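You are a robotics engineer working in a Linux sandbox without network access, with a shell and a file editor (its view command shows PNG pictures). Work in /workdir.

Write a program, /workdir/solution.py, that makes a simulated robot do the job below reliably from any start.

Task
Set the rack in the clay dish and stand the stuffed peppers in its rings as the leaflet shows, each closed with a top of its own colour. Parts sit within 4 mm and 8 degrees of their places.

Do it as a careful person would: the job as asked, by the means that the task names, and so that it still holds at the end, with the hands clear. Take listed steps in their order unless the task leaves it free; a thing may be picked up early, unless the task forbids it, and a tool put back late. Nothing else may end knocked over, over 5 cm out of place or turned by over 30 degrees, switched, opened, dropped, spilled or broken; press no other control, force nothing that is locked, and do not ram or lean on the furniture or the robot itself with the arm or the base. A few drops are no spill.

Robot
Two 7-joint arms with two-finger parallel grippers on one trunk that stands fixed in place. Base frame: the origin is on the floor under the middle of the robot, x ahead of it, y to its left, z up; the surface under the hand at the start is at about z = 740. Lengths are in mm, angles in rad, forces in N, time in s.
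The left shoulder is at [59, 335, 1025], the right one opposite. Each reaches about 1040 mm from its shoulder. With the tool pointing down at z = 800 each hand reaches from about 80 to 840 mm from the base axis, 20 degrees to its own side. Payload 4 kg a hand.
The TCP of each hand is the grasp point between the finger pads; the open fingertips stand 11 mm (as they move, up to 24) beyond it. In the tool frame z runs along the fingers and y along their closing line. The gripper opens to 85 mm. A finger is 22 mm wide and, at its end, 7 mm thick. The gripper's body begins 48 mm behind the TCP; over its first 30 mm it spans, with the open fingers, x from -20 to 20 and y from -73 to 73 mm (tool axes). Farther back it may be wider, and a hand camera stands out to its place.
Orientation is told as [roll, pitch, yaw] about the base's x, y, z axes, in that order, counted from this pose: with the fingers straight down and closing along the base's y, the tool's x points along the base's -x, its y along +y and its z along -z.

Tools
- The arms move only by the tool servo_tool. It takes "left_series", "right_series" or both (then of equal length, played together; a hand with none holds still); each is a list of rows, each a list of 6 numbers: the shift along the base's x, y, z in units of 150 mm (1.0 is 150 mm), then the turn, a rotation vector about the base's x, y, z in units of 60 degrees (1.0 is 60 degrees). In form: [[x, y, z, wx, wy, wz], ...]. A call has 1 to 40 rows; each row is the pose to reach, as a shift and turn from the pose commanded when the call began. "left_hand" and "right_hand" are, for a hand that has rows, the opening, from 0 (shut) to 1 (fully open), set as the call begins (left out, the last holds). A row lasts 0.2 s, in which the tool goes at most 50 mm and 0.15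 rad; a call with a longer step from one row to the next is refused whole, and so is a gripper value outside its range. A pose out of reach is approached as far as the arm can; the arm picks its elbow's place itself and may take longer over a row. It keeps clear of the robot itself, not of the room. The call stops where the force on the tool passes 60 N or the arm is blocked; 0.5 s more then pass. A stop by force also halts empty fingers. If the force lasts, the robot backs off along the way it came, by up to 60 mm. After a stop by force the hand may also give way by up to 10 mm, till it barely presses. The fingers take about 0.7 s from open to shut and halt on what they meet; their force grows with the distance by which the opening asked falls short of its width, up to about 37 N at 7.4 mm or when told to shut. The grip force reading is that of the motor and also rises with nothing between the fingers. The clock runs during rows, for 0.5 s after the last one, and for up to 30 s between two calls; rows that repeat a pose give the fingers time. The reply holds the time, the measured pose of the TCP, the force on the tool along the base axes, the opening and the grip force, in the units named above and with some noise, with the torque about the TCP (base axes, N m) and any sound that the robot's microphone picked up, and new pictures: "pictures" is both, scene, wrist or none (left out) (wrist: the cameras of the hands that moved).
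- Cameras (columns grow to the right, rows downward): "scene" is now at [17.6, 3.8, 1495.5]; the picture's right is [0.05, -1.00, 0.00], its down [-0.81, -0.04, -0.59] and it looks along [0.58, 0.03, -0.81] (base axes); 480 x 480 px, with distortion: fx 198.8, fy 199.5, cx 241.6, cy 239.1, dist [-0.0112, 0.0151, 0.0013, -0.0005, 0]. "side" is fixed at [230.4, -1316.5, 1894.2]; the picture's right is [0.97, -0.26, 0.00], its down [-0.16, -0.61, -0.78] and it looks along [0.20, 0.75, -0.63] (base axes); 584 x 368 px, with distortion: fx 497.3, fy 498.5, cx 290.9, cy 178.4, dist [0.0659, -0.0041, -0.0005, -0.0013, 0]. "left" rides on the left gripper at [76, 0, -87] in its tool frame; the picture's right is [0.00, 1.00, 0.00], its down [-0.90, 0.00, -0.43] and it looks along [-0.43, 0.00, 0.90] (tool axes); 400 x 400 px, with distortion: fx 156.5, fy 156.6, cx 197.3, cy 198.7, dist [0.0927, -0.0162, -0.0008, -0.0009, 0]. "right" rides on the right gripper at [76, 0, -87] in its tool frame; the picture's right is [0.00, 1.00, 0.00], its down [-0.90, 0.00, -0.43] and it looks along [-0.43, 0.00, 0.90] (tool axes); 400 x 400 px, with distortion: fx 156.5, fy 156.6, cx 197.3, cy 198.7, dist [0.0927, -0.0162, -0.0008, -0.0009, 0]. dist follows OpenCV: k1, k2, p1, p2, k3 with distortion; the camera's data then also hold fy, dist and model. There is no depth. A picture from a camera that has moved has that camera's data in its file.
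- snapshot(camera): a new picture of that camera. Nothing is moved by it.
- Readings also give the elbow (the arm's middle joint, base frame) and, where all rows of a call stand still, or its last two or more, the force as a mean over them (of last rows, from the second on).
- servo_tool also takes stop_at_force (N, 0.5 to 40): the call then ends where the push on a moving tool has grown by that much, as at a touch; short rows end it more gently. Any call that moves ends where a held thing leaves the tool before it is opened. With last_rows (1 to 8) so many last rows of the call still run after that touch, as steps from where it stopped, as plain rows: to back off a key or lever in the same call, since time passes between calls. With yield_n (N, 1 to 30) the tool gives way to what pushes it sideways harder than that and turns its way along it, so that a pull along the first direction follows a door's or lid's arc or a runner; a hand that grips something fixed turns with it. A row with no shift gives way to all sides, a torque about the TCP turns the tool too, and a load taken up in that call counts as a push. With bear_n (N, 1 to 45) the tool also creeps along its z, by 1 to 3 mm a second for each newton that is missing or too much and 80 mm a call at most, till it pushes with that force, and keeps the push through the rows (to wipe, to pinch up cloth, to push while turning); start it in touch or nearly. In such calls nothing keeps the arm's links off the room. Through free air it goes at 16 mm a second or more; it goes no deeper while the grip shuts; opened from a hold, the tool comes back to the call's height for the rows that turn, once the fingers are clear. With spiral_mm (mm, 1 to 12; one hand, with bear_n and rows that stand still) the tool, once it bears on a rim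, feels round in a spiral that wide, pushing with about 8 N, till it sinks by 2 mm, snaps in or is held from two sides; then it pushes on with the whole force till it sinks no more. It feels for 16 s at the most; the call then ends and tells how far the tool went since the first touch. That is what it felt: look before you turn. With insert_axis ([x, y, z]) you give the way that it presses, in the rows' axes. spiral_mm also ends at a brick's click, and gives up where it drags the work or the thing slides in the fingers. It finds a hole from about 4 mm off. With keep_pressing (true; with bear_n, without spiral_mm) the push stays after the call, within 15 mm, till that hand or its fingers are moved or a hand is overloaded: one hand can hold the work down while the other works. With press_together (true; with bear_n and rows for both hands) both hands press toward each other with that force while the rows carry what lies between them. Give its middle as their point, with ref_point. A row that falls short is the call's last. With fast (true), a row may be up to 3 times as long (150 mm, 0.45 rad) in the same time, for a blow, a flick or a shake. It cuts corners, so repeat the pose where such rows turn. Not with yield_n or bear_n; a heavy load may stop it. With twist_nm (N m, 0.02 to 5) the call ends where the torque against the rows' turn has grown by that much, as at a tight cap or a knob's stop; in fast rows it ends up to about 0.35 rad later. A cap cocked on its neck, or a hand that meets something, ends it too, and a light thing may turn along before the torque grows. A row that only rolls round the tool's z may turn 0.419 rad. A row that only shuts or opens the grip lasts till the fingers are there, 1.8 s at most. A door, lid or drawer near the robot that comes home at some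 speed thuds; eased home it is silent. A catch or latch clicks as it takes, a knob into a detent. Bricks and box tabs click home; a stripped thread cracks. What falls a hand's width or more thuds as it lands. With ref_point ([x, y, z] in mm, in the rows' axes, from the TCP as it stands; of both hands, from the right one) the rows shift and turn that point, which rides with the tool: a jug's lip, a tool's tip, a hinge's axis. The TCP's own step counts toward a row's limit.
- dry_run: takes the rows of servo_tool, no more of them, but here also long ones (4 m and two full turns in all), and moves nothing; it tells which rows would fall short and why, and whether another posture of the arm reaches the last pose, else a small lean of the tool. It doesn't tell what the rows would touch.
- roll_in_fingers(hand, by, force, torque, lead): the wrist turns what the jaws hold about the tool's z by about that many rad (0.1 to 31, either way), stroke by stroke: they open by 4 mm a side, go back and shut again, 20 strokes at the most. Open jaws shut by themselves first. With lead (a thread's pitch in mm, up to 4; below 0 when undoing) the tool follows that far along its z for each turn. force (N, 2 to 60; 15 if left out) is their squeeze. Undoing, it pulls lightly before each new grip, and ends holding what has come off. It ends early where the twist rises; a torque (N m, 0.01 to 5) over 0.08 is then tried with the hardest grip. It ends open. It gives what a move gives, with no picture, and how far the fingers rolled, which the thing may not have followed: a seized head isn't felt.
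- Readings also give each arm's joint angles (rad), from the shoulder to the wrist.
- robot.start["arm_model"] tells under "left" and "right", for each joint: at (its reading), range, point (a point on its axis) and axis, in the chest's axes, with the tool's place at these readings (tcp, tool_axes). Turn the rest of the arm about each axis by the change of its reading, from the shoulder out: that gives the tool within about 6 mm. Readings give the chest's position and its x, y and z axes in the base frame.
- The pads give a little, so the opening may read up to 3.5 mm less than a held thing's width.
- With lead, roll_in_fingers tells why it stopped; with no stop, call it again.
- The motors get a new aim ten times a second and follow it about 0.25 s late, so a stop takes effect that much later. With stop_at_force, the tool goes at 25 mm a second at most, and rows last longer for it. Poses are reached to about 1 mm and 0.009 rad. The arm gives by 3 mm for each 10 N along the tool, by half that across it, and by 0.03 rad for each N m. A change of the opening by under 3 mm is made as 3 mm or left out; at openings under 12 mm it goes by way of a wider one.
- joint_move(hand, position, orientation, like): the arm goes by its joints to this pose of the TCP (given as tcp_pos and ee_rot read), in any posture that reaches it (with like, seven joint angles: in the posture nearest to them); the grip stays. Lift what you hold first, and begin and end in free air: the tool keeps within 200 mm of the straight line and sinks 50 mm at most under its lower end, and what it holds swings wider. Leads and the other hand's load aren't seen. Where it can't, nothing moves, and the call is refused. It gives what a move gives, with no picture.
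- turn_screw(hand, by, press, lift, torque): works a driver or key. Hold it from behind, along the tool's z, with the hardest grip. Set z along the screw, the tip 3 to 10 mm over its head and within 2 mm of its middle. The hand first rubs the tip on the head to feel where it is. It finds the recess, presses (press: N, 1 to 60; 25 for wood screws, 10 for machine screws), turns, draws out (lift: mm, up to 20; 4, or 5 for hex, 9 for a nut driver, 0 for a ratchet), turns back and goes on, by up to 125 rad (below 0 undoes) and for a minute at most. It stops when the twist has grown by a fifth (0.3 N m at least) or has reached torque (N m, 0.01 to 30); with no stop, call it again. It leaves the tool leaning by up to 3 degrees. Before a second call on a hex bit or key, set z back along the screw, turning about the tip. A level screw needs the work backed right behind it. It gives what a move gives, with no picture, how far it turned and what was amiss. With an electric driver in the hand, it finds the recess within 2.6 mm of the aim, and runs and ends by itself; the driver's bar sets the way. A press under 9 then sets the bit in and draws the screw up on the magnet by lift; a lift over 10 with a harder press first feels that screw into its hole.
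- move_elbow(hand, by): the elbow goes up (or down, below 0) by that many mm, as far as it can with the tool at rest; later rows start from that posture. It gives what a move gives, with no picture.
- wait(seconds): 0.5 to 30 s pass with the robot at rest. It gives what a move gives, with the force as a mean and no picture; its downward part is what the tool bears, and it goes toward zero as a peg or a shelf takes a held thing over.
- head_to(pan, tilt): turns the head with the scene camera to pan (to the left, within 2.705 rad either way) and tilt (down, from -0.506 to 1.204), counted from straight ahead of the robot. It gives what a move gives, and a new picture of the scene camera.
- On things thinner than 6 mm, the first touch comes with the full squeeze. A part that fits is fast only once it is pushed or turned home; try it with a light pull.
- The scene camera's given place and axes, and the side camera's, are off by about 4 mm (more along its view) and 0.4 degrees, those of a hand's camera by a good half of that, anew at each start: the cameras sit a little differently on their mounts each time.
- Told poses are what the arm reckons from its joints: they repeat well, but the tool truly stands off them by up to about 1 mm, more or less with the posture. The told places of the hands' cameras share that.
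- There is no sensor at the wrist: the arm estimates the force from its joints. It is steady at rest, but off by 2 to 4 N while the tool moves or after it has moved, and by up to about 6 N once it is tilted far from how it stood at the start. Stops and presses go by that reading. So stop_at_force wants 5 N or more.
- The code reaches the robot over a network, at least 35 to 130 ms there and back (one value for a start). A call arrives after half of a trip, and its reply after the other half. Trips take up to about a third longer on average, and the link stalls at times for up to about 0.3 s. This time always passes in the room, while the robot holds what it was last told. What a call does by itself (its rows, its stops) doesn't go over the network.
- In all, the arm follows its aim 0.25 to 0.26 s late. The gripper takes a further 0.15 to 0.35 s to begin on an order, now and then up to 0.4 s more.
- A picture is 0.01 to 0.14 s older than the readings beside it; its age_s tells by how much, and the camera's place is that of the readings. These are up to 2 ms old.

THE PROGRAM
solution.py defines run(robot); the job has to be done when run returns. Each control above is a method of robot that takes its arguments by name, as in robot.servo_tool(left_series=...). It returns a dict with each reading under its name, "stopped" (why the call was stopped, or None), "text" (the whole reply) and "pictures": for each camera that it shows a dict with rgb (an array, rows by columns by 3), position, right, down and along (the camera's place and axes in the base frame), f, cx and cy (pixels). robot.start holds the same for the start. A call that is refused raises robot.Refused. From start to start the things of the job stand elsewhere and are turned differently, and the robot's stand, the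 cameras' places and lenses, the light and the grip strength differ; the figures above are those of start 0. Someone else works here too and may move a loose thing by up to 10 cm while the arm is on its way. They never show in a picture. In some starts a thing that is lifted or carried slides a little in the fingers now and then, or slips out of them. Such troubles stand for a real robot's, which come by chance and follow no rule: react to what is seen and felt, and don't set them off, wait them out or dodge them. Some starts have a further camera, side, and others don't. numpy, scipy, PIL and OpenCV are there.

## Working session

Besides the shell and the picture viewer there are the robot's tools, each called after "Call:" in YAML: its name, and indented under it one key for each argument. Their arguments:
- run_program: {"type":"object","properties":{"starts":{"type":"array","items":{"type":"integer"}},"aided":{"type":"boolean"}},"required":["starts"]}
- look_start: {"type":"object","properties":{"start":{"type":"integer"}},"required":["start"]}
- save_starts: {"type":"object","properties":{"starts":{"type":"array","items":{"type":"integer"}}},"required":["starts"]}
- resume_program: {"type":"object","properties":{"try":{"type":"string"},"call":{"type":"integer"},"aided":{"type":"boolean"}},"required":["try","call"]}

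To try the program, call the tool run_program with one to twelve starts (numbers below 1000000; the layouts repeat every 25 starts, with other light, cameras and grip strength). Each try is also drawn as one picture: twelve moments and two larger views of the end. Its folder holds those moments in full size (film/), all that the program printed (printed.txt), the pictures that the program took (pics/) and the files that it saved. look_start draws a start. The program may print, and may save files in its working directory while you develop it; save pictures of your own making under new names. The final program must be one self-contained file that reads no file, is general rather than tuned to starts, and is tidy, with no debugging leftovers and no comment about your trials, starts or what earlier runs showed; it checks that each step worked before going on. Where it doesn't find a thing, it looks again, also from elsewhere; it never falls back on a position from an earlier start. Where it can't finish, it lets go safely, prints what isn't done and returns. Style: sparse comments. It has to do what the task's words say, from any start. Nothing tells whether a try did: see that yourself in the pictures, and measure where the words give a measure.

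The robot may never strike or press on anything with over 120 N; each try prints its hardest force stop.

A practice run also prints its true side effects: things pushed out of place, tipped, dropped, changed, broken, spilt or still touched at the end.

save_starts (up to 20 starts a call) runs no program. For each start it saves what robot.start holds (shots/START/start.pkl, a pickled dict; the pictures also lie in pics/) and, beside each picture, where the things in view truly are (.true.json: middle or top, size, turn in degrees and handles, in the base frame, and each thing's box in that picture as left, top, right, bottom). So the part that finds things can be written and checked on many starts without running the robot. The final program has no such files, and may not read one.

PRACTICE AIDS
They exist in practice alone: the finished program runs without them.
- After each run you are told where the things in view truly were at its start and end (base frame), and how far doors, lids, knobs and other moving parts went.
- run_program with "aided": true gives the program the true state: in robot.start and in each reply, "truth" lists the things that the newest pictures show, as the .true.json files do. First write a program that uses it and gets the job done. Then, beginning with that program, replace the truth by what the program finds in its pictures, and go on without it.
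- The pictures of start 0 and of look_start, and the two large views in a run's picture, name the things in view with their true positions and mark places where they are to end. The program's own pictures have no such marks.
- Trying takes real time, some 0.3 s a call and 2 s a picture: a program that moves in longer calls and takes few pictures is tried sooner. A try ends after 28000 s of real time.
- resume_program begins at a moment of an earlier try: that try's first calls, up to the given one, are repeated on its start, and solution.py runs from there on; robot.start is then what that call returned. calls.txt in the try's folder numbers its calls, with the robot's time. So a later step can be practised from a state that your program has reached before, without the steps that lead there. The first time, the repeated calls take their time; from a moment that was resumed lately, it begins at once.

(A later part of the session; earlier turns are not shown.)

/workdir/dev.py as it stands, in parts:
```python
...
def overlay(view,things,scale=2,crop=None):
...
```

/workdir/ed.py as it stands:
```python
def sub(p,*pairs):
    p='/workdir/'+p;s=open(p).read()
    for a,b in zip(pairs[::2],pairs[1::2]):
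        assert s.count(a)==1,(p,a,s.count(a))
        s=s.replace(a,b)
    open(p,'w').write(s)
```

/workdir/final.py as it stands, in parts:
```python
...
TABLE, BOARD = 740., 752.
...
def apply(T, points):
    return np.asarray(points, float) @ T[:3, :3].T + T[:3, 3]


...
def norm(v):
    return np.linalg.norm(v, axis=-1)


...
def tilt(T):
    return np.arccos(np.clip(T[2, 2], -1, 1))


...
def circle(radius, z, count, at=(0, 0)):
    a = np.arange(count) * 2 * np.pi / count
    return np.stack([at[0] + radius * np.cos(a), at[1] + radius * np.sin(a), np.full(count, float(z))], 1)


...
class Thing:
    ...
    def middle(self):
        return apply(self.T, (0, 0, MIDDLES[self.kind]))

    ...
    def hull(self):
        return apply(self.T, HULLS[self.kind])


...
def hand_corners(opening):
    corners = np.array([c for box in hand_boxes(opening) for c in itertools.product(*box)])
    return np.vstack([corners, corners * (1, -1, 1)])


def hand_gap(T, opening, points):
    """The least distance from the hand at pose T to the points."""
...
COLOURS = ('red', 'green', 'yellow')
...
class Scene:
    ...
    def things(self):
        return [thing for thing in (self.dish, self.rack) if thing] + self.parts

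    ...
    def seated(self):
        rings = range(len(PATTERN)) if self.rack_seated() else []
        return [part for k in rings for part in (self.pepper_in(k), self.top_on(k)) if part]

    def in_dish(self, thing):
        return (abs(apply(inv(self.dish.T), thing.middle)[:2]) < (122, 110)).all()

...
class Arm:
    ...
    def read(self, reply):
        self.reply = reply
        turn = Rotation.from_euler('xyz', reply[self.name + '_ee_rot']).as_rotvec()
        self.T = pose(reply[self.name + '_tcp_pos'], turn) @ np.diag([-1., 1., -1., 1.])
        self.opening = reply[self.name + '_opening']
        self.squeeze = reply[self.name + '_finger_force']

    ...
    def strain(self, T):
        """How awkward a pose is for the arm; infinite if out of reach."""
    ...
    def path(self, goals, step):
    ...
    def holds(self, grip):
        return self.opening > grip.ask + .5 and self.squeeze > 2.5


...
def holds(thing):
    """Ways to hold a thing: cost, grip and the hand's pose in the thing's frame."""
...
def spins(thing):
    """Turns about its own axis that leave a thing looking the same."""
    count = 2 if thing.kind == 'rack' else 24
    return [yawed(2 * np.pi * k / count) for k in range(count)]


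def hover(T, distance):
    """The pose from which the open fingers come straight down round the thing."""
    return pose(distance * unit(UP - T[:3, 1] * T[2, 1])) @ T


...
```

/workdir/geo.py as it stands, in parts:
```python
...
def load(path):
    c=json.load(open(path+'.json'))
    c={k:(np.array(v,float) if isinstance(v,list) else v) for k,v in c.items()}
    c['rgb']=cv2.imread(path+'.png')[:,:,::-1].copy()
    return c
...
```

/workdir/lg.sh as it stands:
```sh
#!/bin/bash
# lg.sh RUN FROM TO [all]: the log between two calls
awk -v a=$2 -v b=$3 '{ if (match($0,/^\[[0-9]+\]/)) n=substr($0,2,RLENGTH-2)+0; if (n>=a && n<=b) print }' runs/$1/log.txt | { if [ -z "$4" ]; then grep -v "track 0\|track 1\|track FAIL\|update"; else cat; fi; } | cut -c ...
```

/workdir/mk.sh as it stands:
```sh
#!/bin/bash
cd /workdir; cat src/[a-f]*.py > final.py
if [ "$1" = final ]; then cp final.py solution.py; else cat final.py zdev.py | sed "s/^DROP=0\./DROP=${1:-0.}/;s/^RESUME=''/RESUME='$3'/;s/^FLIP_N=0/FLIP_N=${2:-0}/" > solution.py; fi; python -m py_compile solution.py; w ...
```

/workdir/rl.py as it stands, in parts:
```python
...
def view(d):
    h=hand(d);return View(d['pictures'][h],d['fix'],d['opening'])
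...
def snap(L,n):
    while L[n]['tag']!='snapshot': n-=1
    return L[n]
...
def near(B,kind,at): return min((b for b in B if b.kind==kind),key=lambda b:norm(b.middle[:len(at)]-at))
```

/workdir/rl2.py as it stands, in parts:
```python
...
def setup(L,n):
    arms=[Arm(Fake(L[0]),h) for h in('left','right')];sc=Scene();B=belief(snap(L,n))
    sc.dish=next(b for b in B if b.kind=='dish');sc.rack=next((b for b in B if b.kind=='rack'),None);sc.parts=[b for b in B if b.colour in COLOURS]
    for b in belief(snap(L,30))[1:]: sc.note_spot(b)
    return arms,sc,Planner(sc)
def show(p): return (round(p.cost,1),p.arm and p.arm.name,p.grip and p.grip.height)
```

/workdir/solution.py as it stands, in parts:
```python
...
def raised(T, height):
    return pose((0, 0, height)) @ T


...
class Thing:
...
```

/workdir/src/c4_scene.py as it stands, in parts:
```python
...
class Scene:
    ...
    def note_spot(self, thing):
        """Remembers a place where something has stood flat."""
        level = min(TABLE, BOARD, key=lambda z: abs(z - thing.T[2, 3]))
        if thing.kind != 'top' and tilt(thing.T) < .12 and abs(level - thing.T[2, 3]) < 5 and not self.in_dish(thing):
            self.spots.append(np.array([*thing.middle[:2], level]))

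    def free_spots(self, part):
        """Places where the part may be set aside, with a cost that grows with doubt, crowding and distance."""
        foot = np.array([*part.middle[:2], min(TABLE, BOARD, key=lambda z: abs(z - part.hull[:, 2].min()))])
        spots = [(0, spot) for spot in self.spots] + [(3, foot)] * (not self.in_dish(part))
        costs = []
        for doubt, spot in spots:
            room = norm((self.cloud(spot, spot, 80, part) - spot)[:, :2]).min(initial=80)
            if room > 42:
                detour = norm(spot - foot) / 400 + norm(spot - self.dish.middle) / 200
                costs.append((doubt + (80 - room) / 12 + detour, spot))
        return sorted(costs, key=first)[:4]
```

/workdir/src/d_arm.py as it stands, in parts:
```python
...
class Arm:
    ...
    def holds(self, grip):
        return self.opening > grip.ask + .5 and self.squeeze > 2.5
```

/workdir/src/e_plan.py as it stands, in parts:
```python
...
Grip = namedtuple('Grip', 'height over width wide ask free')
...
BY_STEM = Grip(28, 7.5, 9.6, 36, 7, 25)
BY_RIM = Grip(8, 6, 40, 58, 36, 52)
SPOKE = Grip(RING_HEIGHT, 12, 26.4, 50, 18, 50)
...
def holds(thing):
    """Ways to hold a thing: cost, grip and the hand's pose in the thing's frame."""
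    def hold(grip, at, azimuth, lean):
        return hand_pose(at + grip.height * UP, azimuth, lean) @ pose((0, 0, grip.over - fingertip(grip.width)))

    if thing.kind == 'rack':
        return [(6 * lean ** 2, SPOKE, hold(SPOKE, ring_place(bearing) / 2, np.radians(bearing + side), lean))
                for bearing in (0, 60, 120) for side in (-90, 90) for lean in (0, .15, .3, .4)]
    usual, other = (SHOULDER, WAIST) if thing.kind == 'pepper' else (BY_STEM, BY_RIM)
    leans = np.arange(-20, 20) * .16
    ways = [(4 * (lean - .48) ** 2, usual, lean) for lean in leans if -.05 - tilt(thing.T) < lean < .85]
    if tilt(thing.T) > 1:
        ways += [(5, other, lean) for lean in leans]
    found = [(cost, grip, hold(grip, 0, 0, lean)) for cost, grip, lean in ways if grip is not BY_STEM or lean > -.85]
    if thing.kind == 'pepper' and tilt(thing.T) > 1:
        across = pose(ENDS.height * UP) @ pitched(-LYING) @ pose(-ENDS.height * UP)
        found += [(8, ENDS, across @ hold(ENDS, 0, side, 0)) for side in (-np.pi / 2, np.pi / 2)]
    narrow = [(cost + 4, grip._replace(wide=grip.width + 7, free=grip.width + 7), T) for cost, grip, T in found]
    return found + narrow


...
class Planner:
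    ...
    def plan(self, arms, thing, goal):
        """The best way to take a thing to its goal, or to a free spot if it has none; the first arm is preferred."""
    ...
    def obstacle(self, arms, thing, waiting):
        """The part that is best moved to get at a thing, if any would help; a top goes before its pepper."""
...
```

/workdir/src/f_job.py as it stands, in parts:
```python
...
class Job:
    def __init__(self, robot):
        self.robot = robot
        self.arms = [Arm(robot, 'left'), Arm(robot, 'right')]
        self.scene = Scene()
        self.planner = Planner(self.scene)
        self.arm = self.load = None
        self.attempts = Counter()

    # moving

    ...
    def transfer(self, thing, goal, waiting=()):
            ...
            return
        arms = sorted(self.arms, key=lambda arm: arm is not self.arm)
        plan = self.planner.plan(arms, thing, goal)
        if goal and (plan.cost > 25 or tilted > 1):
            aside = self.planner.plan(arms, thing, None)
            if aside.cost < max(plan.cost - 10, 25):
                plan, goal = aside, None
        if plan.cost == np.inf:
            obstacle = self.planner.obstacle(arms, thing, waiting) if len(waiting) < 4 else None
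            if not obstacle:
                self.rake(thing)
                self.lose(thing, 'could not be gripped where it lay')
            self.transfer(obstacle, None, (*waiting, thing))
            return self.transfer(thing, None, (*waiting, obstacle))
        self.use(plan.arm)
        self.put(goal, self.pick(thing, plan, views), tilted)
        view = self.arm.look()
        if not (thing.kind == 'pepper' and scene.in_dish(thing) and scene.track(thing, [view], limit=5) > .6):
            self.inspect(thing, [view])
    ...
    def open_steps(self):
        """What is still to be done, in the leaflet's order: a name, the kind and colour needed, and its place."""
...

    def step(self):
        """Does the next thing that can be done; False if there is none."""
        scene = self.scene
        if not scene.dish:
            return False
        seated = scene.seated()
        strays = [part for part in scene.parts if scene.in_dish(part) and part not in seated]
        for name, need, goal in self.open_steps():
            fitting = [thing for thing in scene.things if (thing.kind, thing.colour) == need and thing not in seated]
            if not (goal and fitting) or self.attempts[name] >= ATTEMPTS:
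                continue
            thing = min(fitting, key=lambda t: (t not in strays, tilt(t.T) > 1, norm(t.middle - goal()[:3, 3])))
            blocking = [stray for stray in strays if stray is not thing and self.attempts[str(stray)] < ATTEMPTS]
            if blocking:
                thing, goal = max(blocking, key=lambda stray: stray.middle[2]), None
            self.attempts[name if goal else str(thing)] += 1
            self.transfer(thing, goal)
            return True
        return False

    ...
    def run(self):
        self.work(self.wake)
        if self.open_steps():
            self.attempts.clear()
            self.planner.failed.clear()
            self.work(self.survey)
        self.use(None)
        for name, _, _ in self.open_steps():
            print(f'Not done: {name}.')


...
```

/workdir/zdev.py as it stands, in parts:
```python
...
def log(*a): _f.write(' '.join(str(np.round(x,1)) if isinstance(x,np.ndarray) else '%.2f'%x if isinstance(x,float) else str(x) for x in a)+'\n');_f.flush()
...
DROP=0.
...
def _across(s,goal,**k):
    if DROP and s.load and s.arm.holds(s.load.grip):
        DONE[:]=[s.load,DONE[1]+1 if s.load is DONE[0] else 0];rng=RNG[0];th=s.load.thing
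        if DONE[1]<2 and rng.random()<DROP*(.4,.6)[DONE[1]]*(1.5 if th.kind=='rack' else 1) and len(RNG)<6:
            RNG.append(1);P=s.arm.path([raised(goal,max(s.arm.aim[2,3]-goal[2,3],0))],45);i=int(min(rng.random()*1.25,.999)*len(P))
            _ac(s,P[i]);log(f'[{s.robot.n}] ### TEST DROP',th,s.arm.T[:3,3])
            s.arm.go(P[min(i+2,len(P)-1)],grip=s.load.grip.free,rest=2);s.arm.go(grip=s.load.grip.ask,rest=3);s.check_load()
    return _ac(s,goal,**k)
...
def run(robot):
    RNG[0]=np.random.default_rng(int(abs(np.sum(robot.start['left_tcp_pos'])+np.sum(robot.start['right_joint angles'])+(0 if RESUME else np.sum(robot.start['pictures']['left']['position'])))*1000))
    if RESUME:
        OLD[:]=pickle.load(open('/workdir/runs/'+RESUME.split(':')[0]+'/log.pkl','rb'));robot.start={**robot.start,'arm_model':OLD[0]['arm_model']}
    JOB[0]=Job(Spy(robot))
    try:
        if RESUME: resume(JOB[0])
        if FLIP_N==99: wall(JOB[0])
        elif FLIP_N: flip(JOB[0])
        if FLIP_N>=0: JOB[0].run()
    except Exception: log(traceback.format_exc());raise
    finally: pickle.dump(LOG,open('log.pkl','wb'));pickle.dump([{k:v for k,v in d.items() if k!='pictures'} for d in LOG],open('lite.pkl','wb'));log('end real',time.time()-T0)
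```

Call:
run_program:
  starts: [225,226]
  aided: true

```text
start 225: the program ran to its end; ended at 902 s after 584 calls; force stops 0; side effects: none; picture: runs/032_start225/film.png
truly, at the start (base frame, mm): clay dish middle [650.0, 75.0, 772.0], turned -90.0 degrees; pepper rack middle [733.0, 363.0, 790.0], turned -90.0 degrees; stuffed yellow pepper middle [643.0, -210.0, 782.0], turned -90.0 degrees; yellow pepper top middle [487.0, 380.0, 757.0], turned 39.0 degrees; stuffed red pepper middle [643.0, -125.0, 782.0], turned -53.0 degrees; red pepper top middle [556.0, -391.0, 757.0], turned -173.0 degrees; stuffed red pepper middle [809.0, -326.0, 782.0], turned -112.0 degrees; red pepper top middle [475.0, 190.0, 757.0], turned 27.0 degrees; stuffed green pepper middle [725.0, -125.0, 782.0], turned 21.0 degrees; green pepper top middle [486.0, 106.0, 757.0], turned 126.0 degrees; stuffed green pepper middle [643.0, -295.0, 782.0], turned 58.0 degrees; green pepper top middle [521.0, -223.0, 769.0], turned -163.0 degrees; stuffed green pepper middle [725.0, -210.0, 782.0], turned 95.0 degrees; green pepper top middle [571.0, 284.0, 769.0], turned -55.0 degrees; stuffed green pepper middle [727.0, -315.0, 782.0], turned -114.0 degrees; green pepper top middle [805.0, -101.0, 769.0], turned 118.0 degrees
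truly, at the end (base frame, mm): clay dish middle [650.0, 75.0, 772.0], turned -90.0 degrees; pepper rack middle [650.0, 75.0, 797.0], turned -89.0 degrees; stuffed yellow pepper middle [651.0, 76.0, 789.0], turned -110.0 degrees; yellow pepper top middle [650.0, 76.0, 830.0], turned 90.0 degrees; stuffed red pepper middle [649.0, 144.0, 789.0], turned -88.0 degrees; red pepper top middle [650.0, 6.0, 830.0], turned -177.0 degrees; stuffed red pepper middle [650.0, 6.0, 789.0], turned -29.0 degrees; red pepper top middle [650.0, 143.0, 830.0], turned 36.0 degrees; stuffed green pepper middle [591.0, 109.0, 789.0], turned 32.0 degrees; green pepper top middle [592.0, 109.0, 830.0], turned 133.0 degrees; stuffed green pepper middle [710.0, 41.0, 789.0], turned 119.0 degrees; green pepper top middle [708.0, 109.0, 830.0], turned -69.0 degrees; stuffed green pepper middle [593.0, 39.0, 789.0], turned 61.0 degrees; green pepper top middle [592.0, 41.0, 830.0], turned -33.0 degrees; stuffed green pepper middle [709.0, 110.0, 789.0], turned -69.0 degrees; green pepper top middle [708.0, 42.0, 830.0], turned 97.0 degrees
Looking again: the red pepper is not in the fingers.
Looking again: the red top is not in the fingers.
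Looking again: the red top is not in the fingers.
Looking again: the green top is not in the fingers.
Looking again: the green top is not in the fingers.

start 226: the program ran to its end; ended at 13728 s after 7728 calls; force stops 0; side effects: none; picture: runs/032_start226/film.png
truly, at the start (base frame, mm): clay dish middle [650.0, 125.0, 772.0], turned -90.0 degrees; pepper rack middle [733.0, 413.0, 790.0], turned -90.0 degrees; stuffed yellow pepper middle [643.0, -160.0, 782.0], turned -90.0 degrees; yellow pepper top middle [497.0, 425.0, 757.0], turned -2.0 degrees; stuffed red pepper middle [643.0, -75.0, 782.0], turned -53.0 degrees; red pepper top middle [479.0, -216.0, 757.0], turned 120.0 degrees; stuffed red pepper middle [743.0, -242.0, 782.0], turned -117.0 degrees; red pepper top middle [577.0, 371.0, 769.0], turned 153.0 degrees; stuffed green pepper middle [725.0, -75.0, 782.0], turned 21.0 degrees; green pepper top middle [468.0, -132.0, 757.0], turned 59.0 degrees; stuffed green pepper middle [643.0, -245.0, 782.0], turned 58.0 degrees; green pepper top middle [537.0, -141.0, 769.0], turned -105.0 degrees; stuffed green pepper middle [746.0, -155.0, 782.0], turned -122.0 degrees; green pepper top middle [506.0, 513.0, 763.0], turned -26.0 degrees; stuffed green pepper middle [835.0, -191.0, 782.0], turned 124.0 degrees; green pepper top middle [807.0, -75.0, 769.0], turned -132.0 degrees
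truly, at the end (base frame, mm): clay dish middle [650.0, 126.0, 772.0], turned -90.0 degrees; pepper rack middle [651.0, 128.0, 797.0], turned -91.0 degrees; stuffed yellow pepper middle [649.0, 128.0, 789.0], turned -99.0 degrees; yellow pepper top middle [724.0, -73.0, 769.0], turned -73.0 degrees; stuffed red pepper middle [641.0, -244.0, 782.0], turned -110.0 degrees; red pepper top middle [651.0, 59.0, 830.0], turned 45.0 degrees; stuffed red pepper middle [649.0, 60.0, 789.0], turned -42.0 degrees; red pepper top middle [733.0, 414.0, 769.0], turned -107.0 degrees; stuffed green pepper middle [749.0, -156.0, 782.0], turned 140.0 degrees; green pepper top middle [643.0, -160.0, 769.0], turned 179.0 degrees; stuffed green pepper middle [709.0, 161.0, 789.0], turned 89.0 degrees; green pepper top middle [640.0, -75.0, 769.0], turned -111.0 degrees; stuffed green pepper middle [748.0, -247.0, 782.0], turned 13.0 degrees; green pepper top middle [503.0, 513.0, 762.0], turned -26.0 degrees; stuffed green pepper middle [709.0, 93.0, 789.0], turned 134.0 degrees; green pepper top middle [628.0, 168.0, 794.0], turned -155.0 degrees
pped where it lay.
Looking again: the green top could not be gripped where it lay.
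Looking again: the green top could not be gripped where it lay.
Looking again: the green top could not be gripped where it lay.
Looking again: the green top could not be gripped where it lay.
Looking again: the green top could not be gripped where it lay.
Looking again: the green top could not be gripped where it lay.
Looking again: the green top could not be gripped where it lay.
Looking again: the green top could not be gripped where it lay.
Looking again: the green top could not be gripped where it lay.
Looking again: the green pepper is not in the fingers.
Looking again: the green top could not be gripped where it lay.
Looking again: the green top could not be gripped where it lay.
Looking again: the green top could not be gripped where it lay.
Looking again: the green pepper is not in the fingers.
Looking again: the green top could not be gripped where it lay.
Looking again: the green top could not be gripped where it lay.
Looking again: the green top could not be gripped where it lay.
Looking again: the green top could not be gripped where it lay.
Looking again: the green top could not be gripped where it lay.
Looking again: the green top could not be gripped where it lay.
Looking again: the green top could not be gripped where it lay.
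Looking again: the green top could not be gripped where it lay.
Looking again: the green top could not be gripped where it lay.
Looking again: the green top could not be gripped where it lay.
Looking again: the green top could not be gripped where it lay.
Looking again: the green top could not be gripped where it lay.
Looking again: the green top could not be gripped where it lay.
Looking again: the green top could not be gripped where it lay.
Looking again: the green top could not be gripped where it lay.
Looking again: the green top could not be gripped where it lay.
Looking again: the green top could not be gripped where it lay.
Looking again: the green top could not be gripped where it lay.
Looking again: the green top could not be gripped where it lay.
Not done: stand a red pepper in ring 2.
Not done: stand a green pepper in ring 4.
Not done: stand a green pepper in ring 5.
Not done: close the yellow pepper in ring 1.
Not done: close the red pepper in ring 2.
Not done: close the green pepper in ring 4.
Not done: close the green pepper in ring 5.
Not done: close the green pepper in ring 6.
Not done: close the green pepper in ring 7.
```

```bash
cd /workdir; grep -n "TEST DROP\|SETBACK\|===" runs/032_start226/log.txt | cut -c1-110 | head -90
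```

```text
18:[15] === wire rack goal t 27.90
38:[47] === yellow pepper goal t 100.30
51:[66] ### TEST DROP yellow pepper [648.4 128.3 908.6]
52:[68] !!! SETBACK the yellow pepper is not in the fingers
59:[90] === red pepper goal t 161.90
75:[114] === red pepper goal t 195.80
91:[139] === green pepper goal t 232.50
104:[158] ### TEST DROP green pepper [586.4 160.4 908.7]
105:[160] !!! SETBACK the green pepper is not in the fingers
111:[182] === green pepper goal t 294.50
127:[208] === green pepper goal t 341.40
130:[215] !!! SETBACK the green pepper is not where it was
136:[237] === green pepper goal t 380.10
146:[254] ### TEST DROP green pepper [ 764.3 -193.8  885.7]
147:[256] !!! SETBACK the green pepper is not in the fingers
153:[278] === green pepper goal t 445.90
169:[304] === green pepper goal t 489.50
181:[322] !!! SETBACK the green pepper is not in the fingers
186:[344] === green pepper goal t 543.30
196:[364] ### TEST DROP green pepper [ 706.  -188.1  844.6]
197:[366] !!! SETBACK the green pepper is not in the fingers
203:[388] === green pepper goal t 617.50
219:[413] === yellow top goal t 658.00
235:[448] === red top goal t 711.30
251:[485] === red top goal t 762.70
253:[493] !!! SETBACK the right arm did not get there
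269:[522] === green top goal t 827.30
285:[558] === green top goal t 881.10
301:[594] === green top goal t 936.50
313:[616] ### TEST DROP green top [668.1  69.  910.2]
314:[618] !!! SETBACK the green top is not in the fingers
321:[661] === green top goal t 1039.90
329:[678] !!! SETBACK the green top is not in the fingers
334:[700] === green top goal t 1097.30
366:[705] === yellow top aside t 1114.40
380:[736] === green top aside t 1181.50
408:[741] === red top aside t 1187.30
422:[772] === green top aside t 1257.40
447:[777] === green top aside t 1262.20
461:[807] === green top aside t 1326.40
483:[812] === green top aside t 1332.00
497:[843] === green top aside t 1396.70
502:[848] !!! SETBACK the green top could not be gripped where it lay
507:[870] === green top aside t 1429.00
526:[875] === green pepper aside t 1448.20
541:[905] === green top aside t 1510.10
557:[911] === green pepper aside t 1519.00
572:[943] === green top aside t 1585.20
586:[950] !!! SETBACK the green top could not be gripped where it lay
591:[972] === green top aside t 1634.30
605:[978] !!! SETBACK the green top could not be gripped where it lay
610:[1000] === green top aside t 1693.70
623:[1009] === red pepper aside t 1718.70
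638:[1039] === green top aside t 1777.70
649:[1049] !!! SETBACK the green top could not be gripped where it lay
654:[1071] === green top aside t 1826.90
665:[1080] !!! SETBACK the green top could not be gripped where it lay
670:[1102] === green top aside t 1883.60
681:[1111] !!! SETBACK the green top could not be gripped where it lay
686:[1133] === green top aside t 1946.50
697:[1142] !!! SETBACK the green top could not be gripped where it lay
702:[1164] === green top aside t 2007.40
713:[1173] !!! SETBACK the green top could not be gripped where it lay
718:[1195] === green top aside t 2066.90
729:[1204] !!! SETBACK the green top could not be gripped where it lay
734:[1226] === red pepper goal t 2124.30
750:[1251] === green pepper goal t 2170.20
766:[1276] === green pepper goal t 2205.00
782:[1302] === yellow top goal t 2240.70
798:[1335] === red top goal t 2282.60
814:[1372] === green top goal t 2336.80
840:[1377] === red top aside t 2342.40
854:[1408] === green top aside t 2411.00
876:[1413] === yellow top aside t 2416.50
890:[1445] === green top aside t 2486.70
909:[1451] === green pepper aside t 2495.40
924:[1481] === green top aside t 2556.60
940:[1486] === green pepper aside t 2561.60
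955:[1517] === green top aside t 2629.00
960:[1524] !!! SETBACK the green top could not be gripped where it lay
965:[1546] === green pepper goal t 2669.20
981:[1571] === green pepper goal t 2712.00
997:[1596] === yellow top goal t 2745.40
1013:[1629] === red top goal t 2790.40
1029:[1666] === green top goal t 2846.50
1055:[1671] === red top aside t 2853.00
1069:[1702] === green top aside t 2927.60
1091:[1707] === yellow top aside t 2935.10
1105:[1738] === green top aside t 3010.50
1124:[1744] === green pepper aside t 3022.60
```

```bash
cd /workdir && W=190 ./lg.sh 032_start226 610 705 | grep -v "plan inf"; cat rl.py rl2.py; ls -la runs/032_start226/*.pkl
```

```text
[616] ### TEST DROP green top [668.1  69.  910.2]
[618] !!! SETBACK the green top is not in the fingers
[640] signs 10 0.72 green pepper at [709.  96. 823.] tilt 142 err [-0.7  4.8 34.4] true tilt 0; 0.31 green top at [913. 262. 777.] tilt 84 err [201.  169.6 -55.7] true tilt 16; 0.30 green to
[651] signs 13 0.66 green pepper at [722.  98. 807.] tilt 154 err [12.   7.4 17.9] true tilt 0; 0.63 green top at [691. 100. 833.] tilt 49 err [-20.8   7.7  -0. ] true tilt 16; 0.54 green to
[661] signs 3 0.72 green top at [716.  97. 834.] tilt 10 err [3.8 5.2 0.8] true tilt 16
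[661] === green top goal t 1039.90
[669] measure True green top at [713.  93. 834.] tilt 14 err [0.7 1.3 1. ] true tilt 16
[669] plan 0.50 left 28 0.32 True
[673] feel_to [-0.7 -0.6  0.2] None [1.2, -0.4, 0.0] 36.00 0.10
[678] !!! SETBACK the green top is not in the fingers
[700] signs 10 0.87 green top at [627. 168. 794.] tilt 100 err [-0.5  0.   1.3] true tilt 98; 0.31 green top at [913. 262. 777.] tilt 89 err [286.1  94.3 -16.1] true tilt 98; 0.29 green top 
[700] === green top goal t 1097.30
[705] measure True green top at [629. 168. 793.] tilt 102 err [1.7 0.1 0.2] true tilt 98
[705] plan 2.42 left 28 0.48 False
[705] plan 13.45 left 8 1.44 False
[705] plan 2.08 left 28 0.48 False
[705] plan 13.45 left 8 1.44 False
[705] plan 2.16 left 28 0.48 False
[705] plan 13.45 left 8 1.44 False
[705] plan 2.16 left 28 0.48 False
[705] plan 13.45 left 8 1.44 False
[705] plan 2.30 left 28 0.48 False
[705] plan 13.45 left 8 1.44 False
[705] plan 2.30 left 28 0.48 False
[705] plan 13.45 left 8 1.44 False
[705] plan 2.08 left 28 0.48 False
[705] plan 13.45 left 8 1.44 False
[705] plan 2.42 left 28 0.48 False
[705] plan 13.45 left 8 1.44 False
[705] plan 5.10 left 47 0.16 False
[705] plan 13.45 left 8 1.44 False
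[705] === yellow top aside t 1114.40
import sys;sys.path.insert(0,'/workdir')
from dev import *
def load(name):
    L=run(name);return {d['n']:d for d in L}
def view(d):
    h=hand(d);return View(d['pictures'][h],d['fix'],d['opening'])
def belief(d): return [Thing(*b) for b in d['belief']]
def side(d): return next((h for h in('left','right') if h+'_hand' in d['kw'] or d['kw'].get('hand')==h or d['kw'].get('camera')==h),None)
def snap(L,n):
    while L[n]['tag']!='snapshot': n-=1
    return L[n]
def tile(v,t,r=75,s=2,extra=()):
    a=overlay(v,[t,*extra],s,(t.middle,r));u=(v.project(t.middle)*s).astype(int).clip(0,400*s)
    m=np.pad(cv2.resize(np.uint8(v.vivid[...,COLOURS.index(t.colour)]*255),None,fx=s,fy=s),r*s)[u[1]:u[1]+2*r*s,u[0]:u[0]+2*r*s];return np.vstack([a,np.dstack([m]*3)])
def near(B,kind,at): return min((b for b in B if b.kind==kind),key=lambda b:norm(b.middle[:len(at)]-at))
from rl import *
for _f in sorted(glob.glob('/workdir/src/[d-f]*.py')): exec(compile(open(_f).read(),_f,'exec'))
class Fake:
    def __init__(s,st): s.start=st
def setup(L,n):
    arms=[Arm(Fake(L[0]),h) for h in('left','right')];sc=Scene();B=belief(snap(L,n))
    sc.dish=next(b for b in B if b.kind=='dish');sc.rack=next((b for b in B if b.kind=='rack'),None);sc.parts=[b for b in B if b.colour in COLOURS]
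    for b in belief(snap(L,30))[1:]: sc.note_spot(b)
    return arms,sc,Planner(sc)
def show(p): return (round(p.cost,1),p.arm and p.arm.name,p.grip and p.grip.height)
-rw-r--r-- 1 agent agent  36284574 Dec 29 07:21 runs/032_start226/lite.pkl
-rw-r--r-- 1 agent agent 655505957 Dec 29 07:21 runs/032_start226/log.pkl
```

```bash
cd /workdir && python - <<'E'
import pickle
L=pickle.load(open('runs/032_start226/log.pkl','rb'))
pickle.dump([d for d in L if d['n']<1260],open('runs/032_start226/log.pkl','wb'))
E
W=200 ./lg.sh 032_start226 669 678 all; python - <<'E'
from rl2 import *
L=load('032_start226')
ims=[]
for n in (667,669,672,674,702,705,945,947,974):
    d=snap(L,n);v=view(d);c=np.array([712,93,833.]) if n<680 else np.array([628,168,794.])
    ims.append(overlay(v,[],3,(c,68)));cv2.putText(ims[-1],str(d['n']),(5,20),0,.7,(255,255,255),2)
cv2.imwrite('pics/a.png',np.vstack([np.hstack(ims[k:k+3]) for k in (0,3,6)]))
for n in range(670,680): d=L[n];print(n,d['tag'],d['kw'],d.get('left_opening'),d.get('left_finger_force'),d.get('left_tcp_pos'))
E
```

```text
[669] track 0.82 2 0.67 0.92 green top at [713.  93. 834.] tilt 14 err [0.7 1.3 1. ] true tilt 16
[669] measure True green top at [713.  93. 834.] tilt 14 err [0.7 1.3 1. ] true tilt 16
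[669] plan 0.50 left 28 0.32 True
[672] track 0.87 1 0.76 0.94 green top at [713.  93. 834.] tilt 14 err [0.9 1.3 1.2] true tilt 16
[672] track 0.84 3 0.72 0.93 green top at [713.  93. 834.] tilt 16 err [0.8 1.  0.5] true tilt 16
[673] feel_to [-0.7 -0.6  0.2] None [1.2, -0.4, 0.0] 36.00 0.10
[674] track 0.83 1 0.71 0.91 green top at [713.  93. 834.] tilt 16 err [1.1 0.8 0.9] true tilt 16
[678] !!! SETBACK the green top is not in the fingers
670 servo_tool {} 85.2 0.1 [714.9, 219.0, 894.9]
671 servo_tool {'left_hand': 0.4235294117647059} 36.0 0.0 [699.1, 91.7, 922.9]
672 snapshot {'camera': 'left'} None None None
673 servo_tool {'stop_at_force': 8} 36.0 0.1 [700.5, 87.3, 858.0]
674 snapshot {'camera': 'left'} None None None
675 servo_tool {'left_hand': 0.18823529411764706} 15.9 0.1 [700.0, 87.8, 857.7]
676 servo_tool {'left_hand': 0.08235294117647059} 9.2 26.0 [700.0, 87.8, 857.7]
677 servo_tool {} 9.6 0.5 [699.5, 87.6, 909.9]
678 snapshot {'camera': 'left'} None None None
679 servo_tool {} 9.2 10.2 [699.9, 87.4, 989.8]
```

View /workdir/pics/a.png

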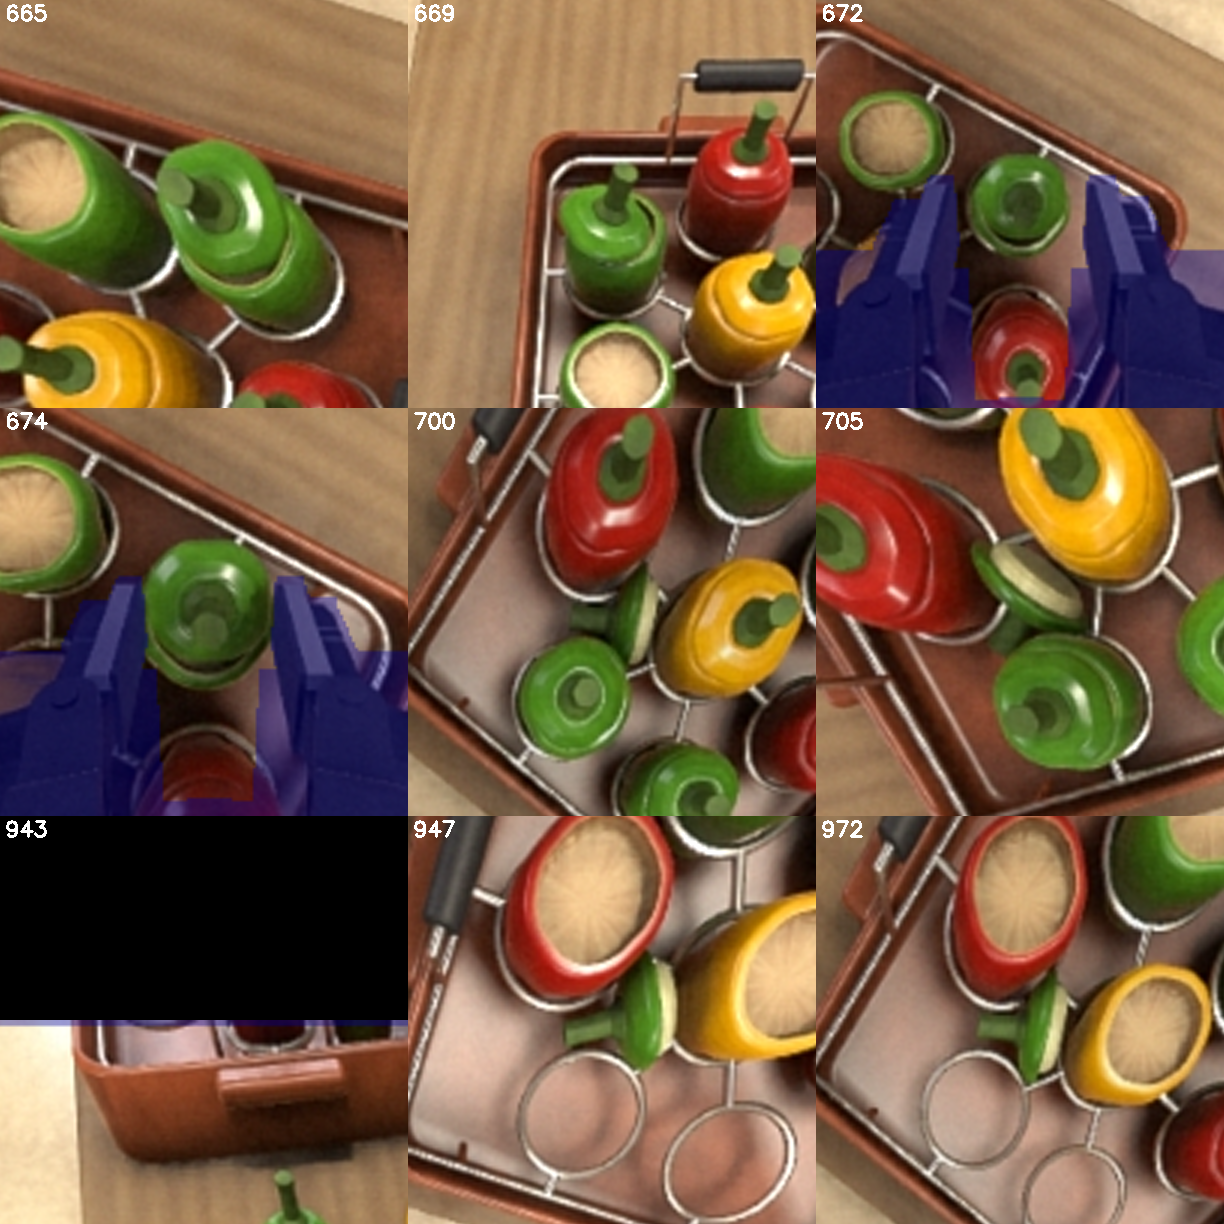

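```bash
cd /workdir
cat > slips.py <<'E'
import glob,re,pickle,os,numpy as np
for r in sorted(glob.glob('runs/0[1-3]*')):
    f=r+'/lite.pkl' if os.path.exists(r+'/lite.pkl') else r+'/log.pkl'
    if not (os.path.exists(f) and os.path.exists(r+'/log.txt')): continue
    txt=open(r+'/log.txt').read();drops=[int(n) for n in re.findall(r'\[(\d+)\] ### TEST DROP',txt)]
    ev=[(int(n),w) for n,w in re.findall(r'\[(\d+)\] !!! SETBACK the (\w+ \w+) is not in the fingers',txt) if not any(0<=int(n)-k<4 for k in drops)]
    if not ev: continue
    try: L={d['n']:d for d in pickle.load(open(f,'rb'))}
    except Exception: continue
    for n,w in ev[:5]:
        k=n
        while not any(x.endswith('_hand') for x in L[k]['kw']): k-=1
        h=[x for x in L[k]['kw'] if x.endswith('_hand')][0][:-5]
        seq=[m for m in range(k,n+2) if m in L and h+'_opening' in L[m]]
        print(r[5:],n,w,' '.join(('*' if m>n else '')+f"{L[m][h+'_opening']}/{L[m][h+'_finger_force']}" for m in seq),np.int32(L[seq[-3 if len(seq)>2 else 0]][h+'_tcp_pos']),np.int32(L[seq[-2]][h+'_tcp_pos']))
E
python slips.py
```

```text
016_start2 457 green top 9.4/9.7 9.4/9.7 2.7/0.0 *7.0/0.0 [498 470 853] [498 471 913]
028_start150 166 green pepper 46.5/11.1 46.5/10.4 46.5/10.6 42.8/0.0 *42.8/0.0 [ 724 -209  907] [ 638 -116  908]
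028_start150 204 green pepper 46.5/11.7 46.5/11.9 43.7/0.0 *43.7/0.0 [ 690 -171  904] [ 644 -123  907]
028_start157 272 yellow top 9.8/6.9 5.9/0.1 *5.9/0.0 [533 326 797] [533 326 886]
028_start160 114 red pepper 46.8/11.8 42.8/0.0 *42.8/0.0 [ 769 -399  808] [ 769 -399  882]
028_start160 201 green pepper 46.8/12.7 42.8/0.2 *42.8/0.1 [ 722 -308  808] [ 723 -308  882]
031_start201 359 green top 9.7/11.5 9.2/10.9 9.2/11.3 9.2/10.5 6.0/0.1 *6.0/0.1 [532 101 912] [583 154 906]
031_start202 56 wire rack 26.4/33.3 17.6/0.0 *18.0/0.2 [703 347 788] [703 347 842]
031_start202 444 green top 9.2/19.0 9.2/19.4 9.2/18.3 7.2/0.1 *7.2/0.1 [ 473 -184  911] [ 488 -126  910]
031_start203 202 green pepper 46.1/10.3 43.2/0.1 *43.2/0.1 [ 806 -166  808] [ 806 -167  862]
031_start204 401 green top 9.7/5.9 9.7/5.6 9.7/5.9 6.4/0.1 *6.4/0.0 [474 255 912] [582 171 913]
031_start206 64 yellow pepper 46.4/9.8 46.4/11.0 46.4/10.2 43.3/0.0 *43.3/0.0 [ 641 -107  906] [622 113 906]
031_start206 194 red pepper 46.4/10.9 46.4/10.0 46.4/10.2 42.9/0.1 *42.9/0.0 [ 765 -217  908] [ 733 -148  908]
032_start226 322 green pepper 46.0/15.8 46.0/15.4 46.0/15.8 43.6/0.1 *43.6/0.0 [ 640 -249  906] [ 640 -143  906]
032_start226 678 green top 9.2/26.0 9.6/0.5 *9.2/10.2 [700  87 857] [699  87 909]
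032_start226 5064 green pepper 46.0/13.8 46.0/13.6 43.6/0.1 *43.6/0.0 [ 743 -243  862] [ 743 -244  921]
032_start226 5986 green pepper 46.0/16.8 46.0/16.8 43.6/0.2 *43.2/0.0 [ 743 -245  863] [ 743 -246  920]
```

```bash
cd /workdir && python - <<'E'
from ed import sub
sub('src/d_arm.py',
'''        return self.opening > grip.ask + .5 and self.squeeze > 2.5
''','''        return self.opening > grip.ask + (.5 if self.squeeze > 2.5 else 1.5)
''')
E
W=150 ./lg.sh 032_start226 843 850 | head -20;  W=150 ./lg.sh 032_start226 943 1082 | grep -v "signs\|feel_to" | uniq -c | head -60
```

```text
[843] measure True green top at [642. -75. 769.] tilt 0 err [1.5 0.1 0.5] true tilt 0
[843] === green top aside t 1396.70
[848] measure True green top at [629. 168. 793.] tilt 103 err [ 1.7 -0.1  0.5] true tilt 98
[848] plan inf None None None False
[848] raking green top False [ 18.9 -40.9   0. ]
[848] !!! SETBACK the green top could not be gripped where it lay
      1 [943] measure True green pepper at [ 643. -244.  782.] tilt 0 err [-0.2  1.1  0. ] true tilt 0
      1 [943] === green top aside t 1585.20
      1 [950] measure True green top at [627. 168. 794.] tilt 102 err [ 0.5 -0.1  1.4] true tilt 98
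      1 [950] plan inf None None None False
      1 [950] plan 14.94 right 47 0.48 False
      2 [950] plan inf None None None False
      1 [950] plan 14.83 right 47 0.48 False
      2 [950] plan inf None None None False
      1 [950] plan 14.87 right 47 0.48 False
      2 [950] plan inf None None None False
      1 [950] raking green top False [ 18.3 -41.1   0. ]
      1 [950] !!! SETBACK the green top could not be gripped where it lay
      1 [972] === green top aside t 1634.30
      1 [978] measure True green top at [628. 168. 793.] tilt 102 err [1.1 0.2 0.5] true tilt 98
      1 [978] plan inf None None None False
      1 [978] plan 14.94 right 47 0.48 False
      2 [978] plan inf None None None False
      1 [978] plan 14.83 right 47 0.48 False
      2 [978] plan inf None None None False
      1 [978] plan 14.87 right 47 0.48 False
      2 [978] plan inf None None None False
      1 [978] raking green top False [ 19.  -40.8   0. ]
      1 [978] !!! SETBACK the green top could not be gripped where it lay
      1 [1000] === green top aside t 1693.70
      1 [1009] measure True green top at [628. 168. 795.] tilt 101 err [ 0.6 -0.1  1.9] true tilt 98
      1 [1009] plan inf None None None False
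      1 [1009] plan 14.94 right 47 0.48 False
      2 [1009] plan 56.44 right 8 -1.92 False
      1 [1009] plan 14.83 right 47 0.48 False
      1 [1009] plan inf None None None False
      1 [1009] plan 56.44 right 8 -1.92 False
      1 [1009] plan 14.87 right 47 0.48 False
      1 [1009] plan inf None None None False
      1 [1009] plan 56.44 right 8 -1.92 False
      1 [1009] === red pepper aside t 1718.70
      1 [1016] measure True red pepper at [654. 197. 789.] tilt 0 err [ 3.1  1.2 -0. ] true tilt 0
      1 [1016] plan 16.07 right 47 0.48 False
      1 [1039] measure True red pepper at [ 743. -240.  782.] tilt 0 err [-0.4  1.6  0. ] true tilt 0
      1 [1039] === green top aside t 1777.70
      1 [1049] measure True green top at [629. 168. 794.] tilt 97 err [0.6 0.5 0.7] true tilt 98
      7 [1049] plan inf None None None False
      1 [1049] raking green top False [ 16.1 -42.    0. ]
      1 [1049] !!! SETBACK the green top could not be gripped where it lay
      1 [1071] === green top aside t 1826.90
      1 [1080] measure True green top at [628. 168. 794.] tilt 98 err [0.3 0.2 0.9] true tilt 98
      7 [1080] plan inf None None None False
      1 [1080] raking green top False [ 19.2 -40.7   0. ]
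      1 [1080] !!! SETBACK the green top could not be gripped where it lay
```

```bash
cd /workdir && python - <<'E'
from ed import sub
sub('src/e_plan.py',
'''BY_RIM = Grip(''','''ACROSS_STEM = Grip(31, 5, 9.6, 30, 7, 25)
BY_RIM = Grip(''',
'''        ways += [(5, other, lean) for lean in leans]
''','''        ways += [(5, other, lean) for lean in leans]
        ways += [(5, ACROSS_STEM, lean) for lean in leans if thing.kind == 'top' and .85 < abs(lean) < 1.65]
''')
sub('src/f_job.py',
'''        self.attempts = Counter()
''','''        self.attempts = Counter()
        self.stuck = []
''',
'''            obstacle = self.planner.obstacle(arms, thing, waiting) if len(waiting) < 4 else None
            if not obstacle:
''','''            obstacle = self.planner.obstacle(arms, thing, waiting) if len(waiting) < 7 else None
            if not obstacle:
                self.stuck.append(thing.middle)
''',
'''        seated = scene.seated()
        strays = [part for part in scene.parts if scene.in_dish(part) and part not in seated]
        for name, need, goal in self.open_steps():
            fitting = [thing for thing in scene.things if (thing.kind, thing.colour) == need and thing not in seated]
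''','''        seated = scene.seated()
        loose = [thing for thing in scene.things[1:] if thing not in seated and not self.hopeless(thing)]
        strays = [part for part in loose if part.colour in COLOURS and scene.in_dish(part)]
        for name, need, goal in self.open_steps():
            fitting = [thing for thing in loose if (thing.kind, thing.colour) == need]
''',
'''    def step(self):
''','''    def hopeless(self, thing):
        return sum(norm(thing.middle - place) < 8 for place in self.stuck) >= 3

    def step(self):
''',
'''            self.attempts.clear()
            self.planner.failed.clear()
''','''            for record in (self.attempts, self.stuck, self.planner.failed):
                record.clear()
''')
sub('zdev.py',
'''            s.n+=1
''','''            s.n+=1
            if time.time()-T0>3600: raise KeyboardInterrupt('dev time limit')
''')
E
cat > t_indish.py <<'E'
from rl2 import *
L=load('032_start226')
for n in (705,848,950,1049):
    arms,sc,P=setup(L,n);th=near(sc.parts,'top',np.array([628,168,794.]));seq=[]
    for k in range(8):
        p=P.plan(arms,th,None)
        if p.cost<np.inf: break
        o=P.obstacle(arms,th,())
        if not o: break
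        seq.append(str(o));sc.parts=[q for q in sc.parts if q is not o]
    print(n,seq,show(p),p.arm and np.arccos(-p.hold[2,2]).round(2))
E
OMP_NUM_THREADS=1 python t_indish.py
```

```text
705 ['yellow top', 'green top', 'red top', 'green top', 'red pepper', 'green pepper'] (np.float64(13.0), 'left', 8) 1.44
848 ['green pepper', 'green pepper', 'red pepper'] (np.float64(15.0), 'left', 8) 1.44
950 [] (inf, None, None) None
1049 [] (np.float64(54.6), 'right', 8) 1.76
```

```bash
cd /workdir && cat > t_why.py <<'E'
from rl2 import *
L=load('032_start226')
for n in (950,1049):
    arms,sc,P=setup(L,n);th=near(sc.parts,'top',np.array([628,168,794.]))
    print(n,th.middle.round(),th.T[:3,2].round(2),apply(th.T,(0,0,31)).round(1))
    cloud=sc.cloud(th.middle,th.middle,200,th);g=max(th.hull[:,2].min(),TABLE);R=[]
    for c,grip,hold in holds(th):
        for sp in spins(th):
            T=th.T@sp@hold;lean=np.arccos(-T[2,2])
            if lean>1.05 or abs(T[2,1])>.3: continue
            st=min(a.strain(T) for a in arms);gap=min(hand_gap(hover(T,h),grip.wide,cloud) for h in(0,18,40))
            if gap>.3: R.append((grip.height,grip.wide,round(np.arccos(-hold[2,2])*np.sign(hold[0,2]),2),round(lean,2),round(gap,1),round(st,1),round(apply(T,hand_corners(grip.width))[:,2].min()-g,1)))
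    for r in sorted(R,key=lambda r:-r[4])[:12]: print('  ',*r)
E
OMP_NUM_THREADS=1 python t_why.py
```

```text
950 [632. 161. 796.] [-0.48  0.85 -0.22] [622.2 179.4 791. ]
1049 [631. 161. 796.] [-0.47  0.87 -0.18] [621.3 179.6 792.4]
   8 58 -1.6 0.16 9.2 0.2 10.3
   8 58 1.6 0.16 9.2 1.5 10.3
   8 58 -1.76 0.05 9.0 0.2 11.8
   8 58 1.76 0.05 9.0 1.6 11.8
   8 58 -1.44 0.32 8.5 0.3 9.0
   8 58 1.44 0.32 8.5 1.5 9.0
   8 47 -1.6 0.16 7.3 0.2 10.3
   8 47 1.6 0.16 7.3 1.5 10.3
   8 47 -1.76 0.05 7.2 0.2 11.8
   8 47 1.76 0.05 7.2 1.6 11.8
   8 47 -1.44 0.32 6.8 0.3 9.0
   8 47 1.44 0.32 6.8 1.5 9.0
```

```bash
cd /workdir && python - <<'E'
from ed import sub
sub('src/e_plan.py','''Grip(31, 5, 9.6, 30, 7, 25)''','''Grip(31, 3.5, 9.6, 30, 7, 25)''')
sub('src/c4_scene.py',
'''        """Remembers a place where something has stood flat."""
        level = min(TABLE, BOARD, key=lambda z: abs(z - thing.T[2, 3]))
        if thing.kind != 'top' and tilt(thing.T) < .12 and abs(level - thing.T[2, 3]) < 5 and not self.in_dish(thing):
            self.spots.append(np.array([*thing.middle[:2], level]))
''','''        """Remembers where something has stood flat, with some doubt if it was small."""
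        level = min(TABLE, BOARD, key=lambda z: abs(z - thing.T[2, 3]))
        if tilt(thing.T) < .12 and abs(level - thing.T[2, 3]) < 5 and not self.in_dish(thing):
            places = apply(thing.T, circle(58, 0, 4)) if thing.kind == 'rack' else [thing.middle]
            self.spots += [(6 * (thing.kind == 'top'), np.array([x, y, level])) for x, y, _ in places]
''',
'''        spots = [(0, spot) for spot in self.spots] + [(3, foot)] * (not self.in_dish(part))
        costs = []
        for doubt, spot in spots:
''','''        costs = []
        for doubt, spot in self.spots + [(3, foot)] * (not self.in_dish(part)):
''')
E
OMP_NUM_THREADS=1 python t_indish.py;OMP_NUM_THREADS=1 python t_why.py | head -8
```

```text
705 ['red top', 'yellow top', 'green top', 'green top', 'red pepper', 'green pepper'] (np.float64(12.9), 'left', 8) 1.44
848 ['green pepper', 'green pepper', 'red pepper'] (np.float64(15.0), 'left', 8) 1.44
950 ['red pepper'] (np.float64(19.4), 'left', 8) 1.44
1049 [] (np.float64(17.5), 'left', 8) 1.44
950 [632. 161. 796.] [-0.48  0.85 -0.22] [622.2 179.4 791. ]
1049 [631. 161. 796.] [-0.47  0.87 -0.18] [621.3 179.6 792.4]
   8 58 -1.6 0.16 9.2 0.2 10.3
   8 58 1.6 0.16 9.2 1.5 10.3
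   8 58 -1.76 0.05 9.0 0.2 11.8
   8 58 1.76 0.05 9.0 1.6 11.8
   8 58 -1.44 0.32 8.5 0.3 9.0
   8 58 1.44 0.32 8.5 1.5 9.0
```

```bash
cd /workdir && python - <<'E'
from ed import sub
sub('zdev.py',
'''        if DONE[1]<2 and rng.random()<DROP*(.4,.6)[DONE[1]]*(1.5 if th.kind=='rack' else 1) and len(RNG)<6:
            RNG.append(1);P=s.arm.path([raised(goal,max(s.arm.aim[2,3]-goal[2,3],0))],45);i=int(min(rng.random()*1.25,.999)*len(P))
''','''        if (DONE[1]==1 and th.kind=='top' and rng.random()<-DROP and len(RNG)<4 and s.scene.in_dish(Thing('top','red',goal))) if DROP<0 else DONE[1]<2 and rng.random()<DROP*(.4,.6)[DONE[1]]*(1.5 if th.kind=='rack' else 1) and len(RNG)<6:
            RNG.append(1);P=s.arm.path([raised(goal,max(s.arm.aim[2,3]-goal[2,3],0))],45 if DROP>0 else 10);i=int(min(rng.random()*(1.25 if DROP>0 else .7),.999)*len(P))
''')
E
./mk.sh -0.5; grep -n "^DROP" solution.py
```

```text
1725 solution.py
1645:DROP=-0.5
```

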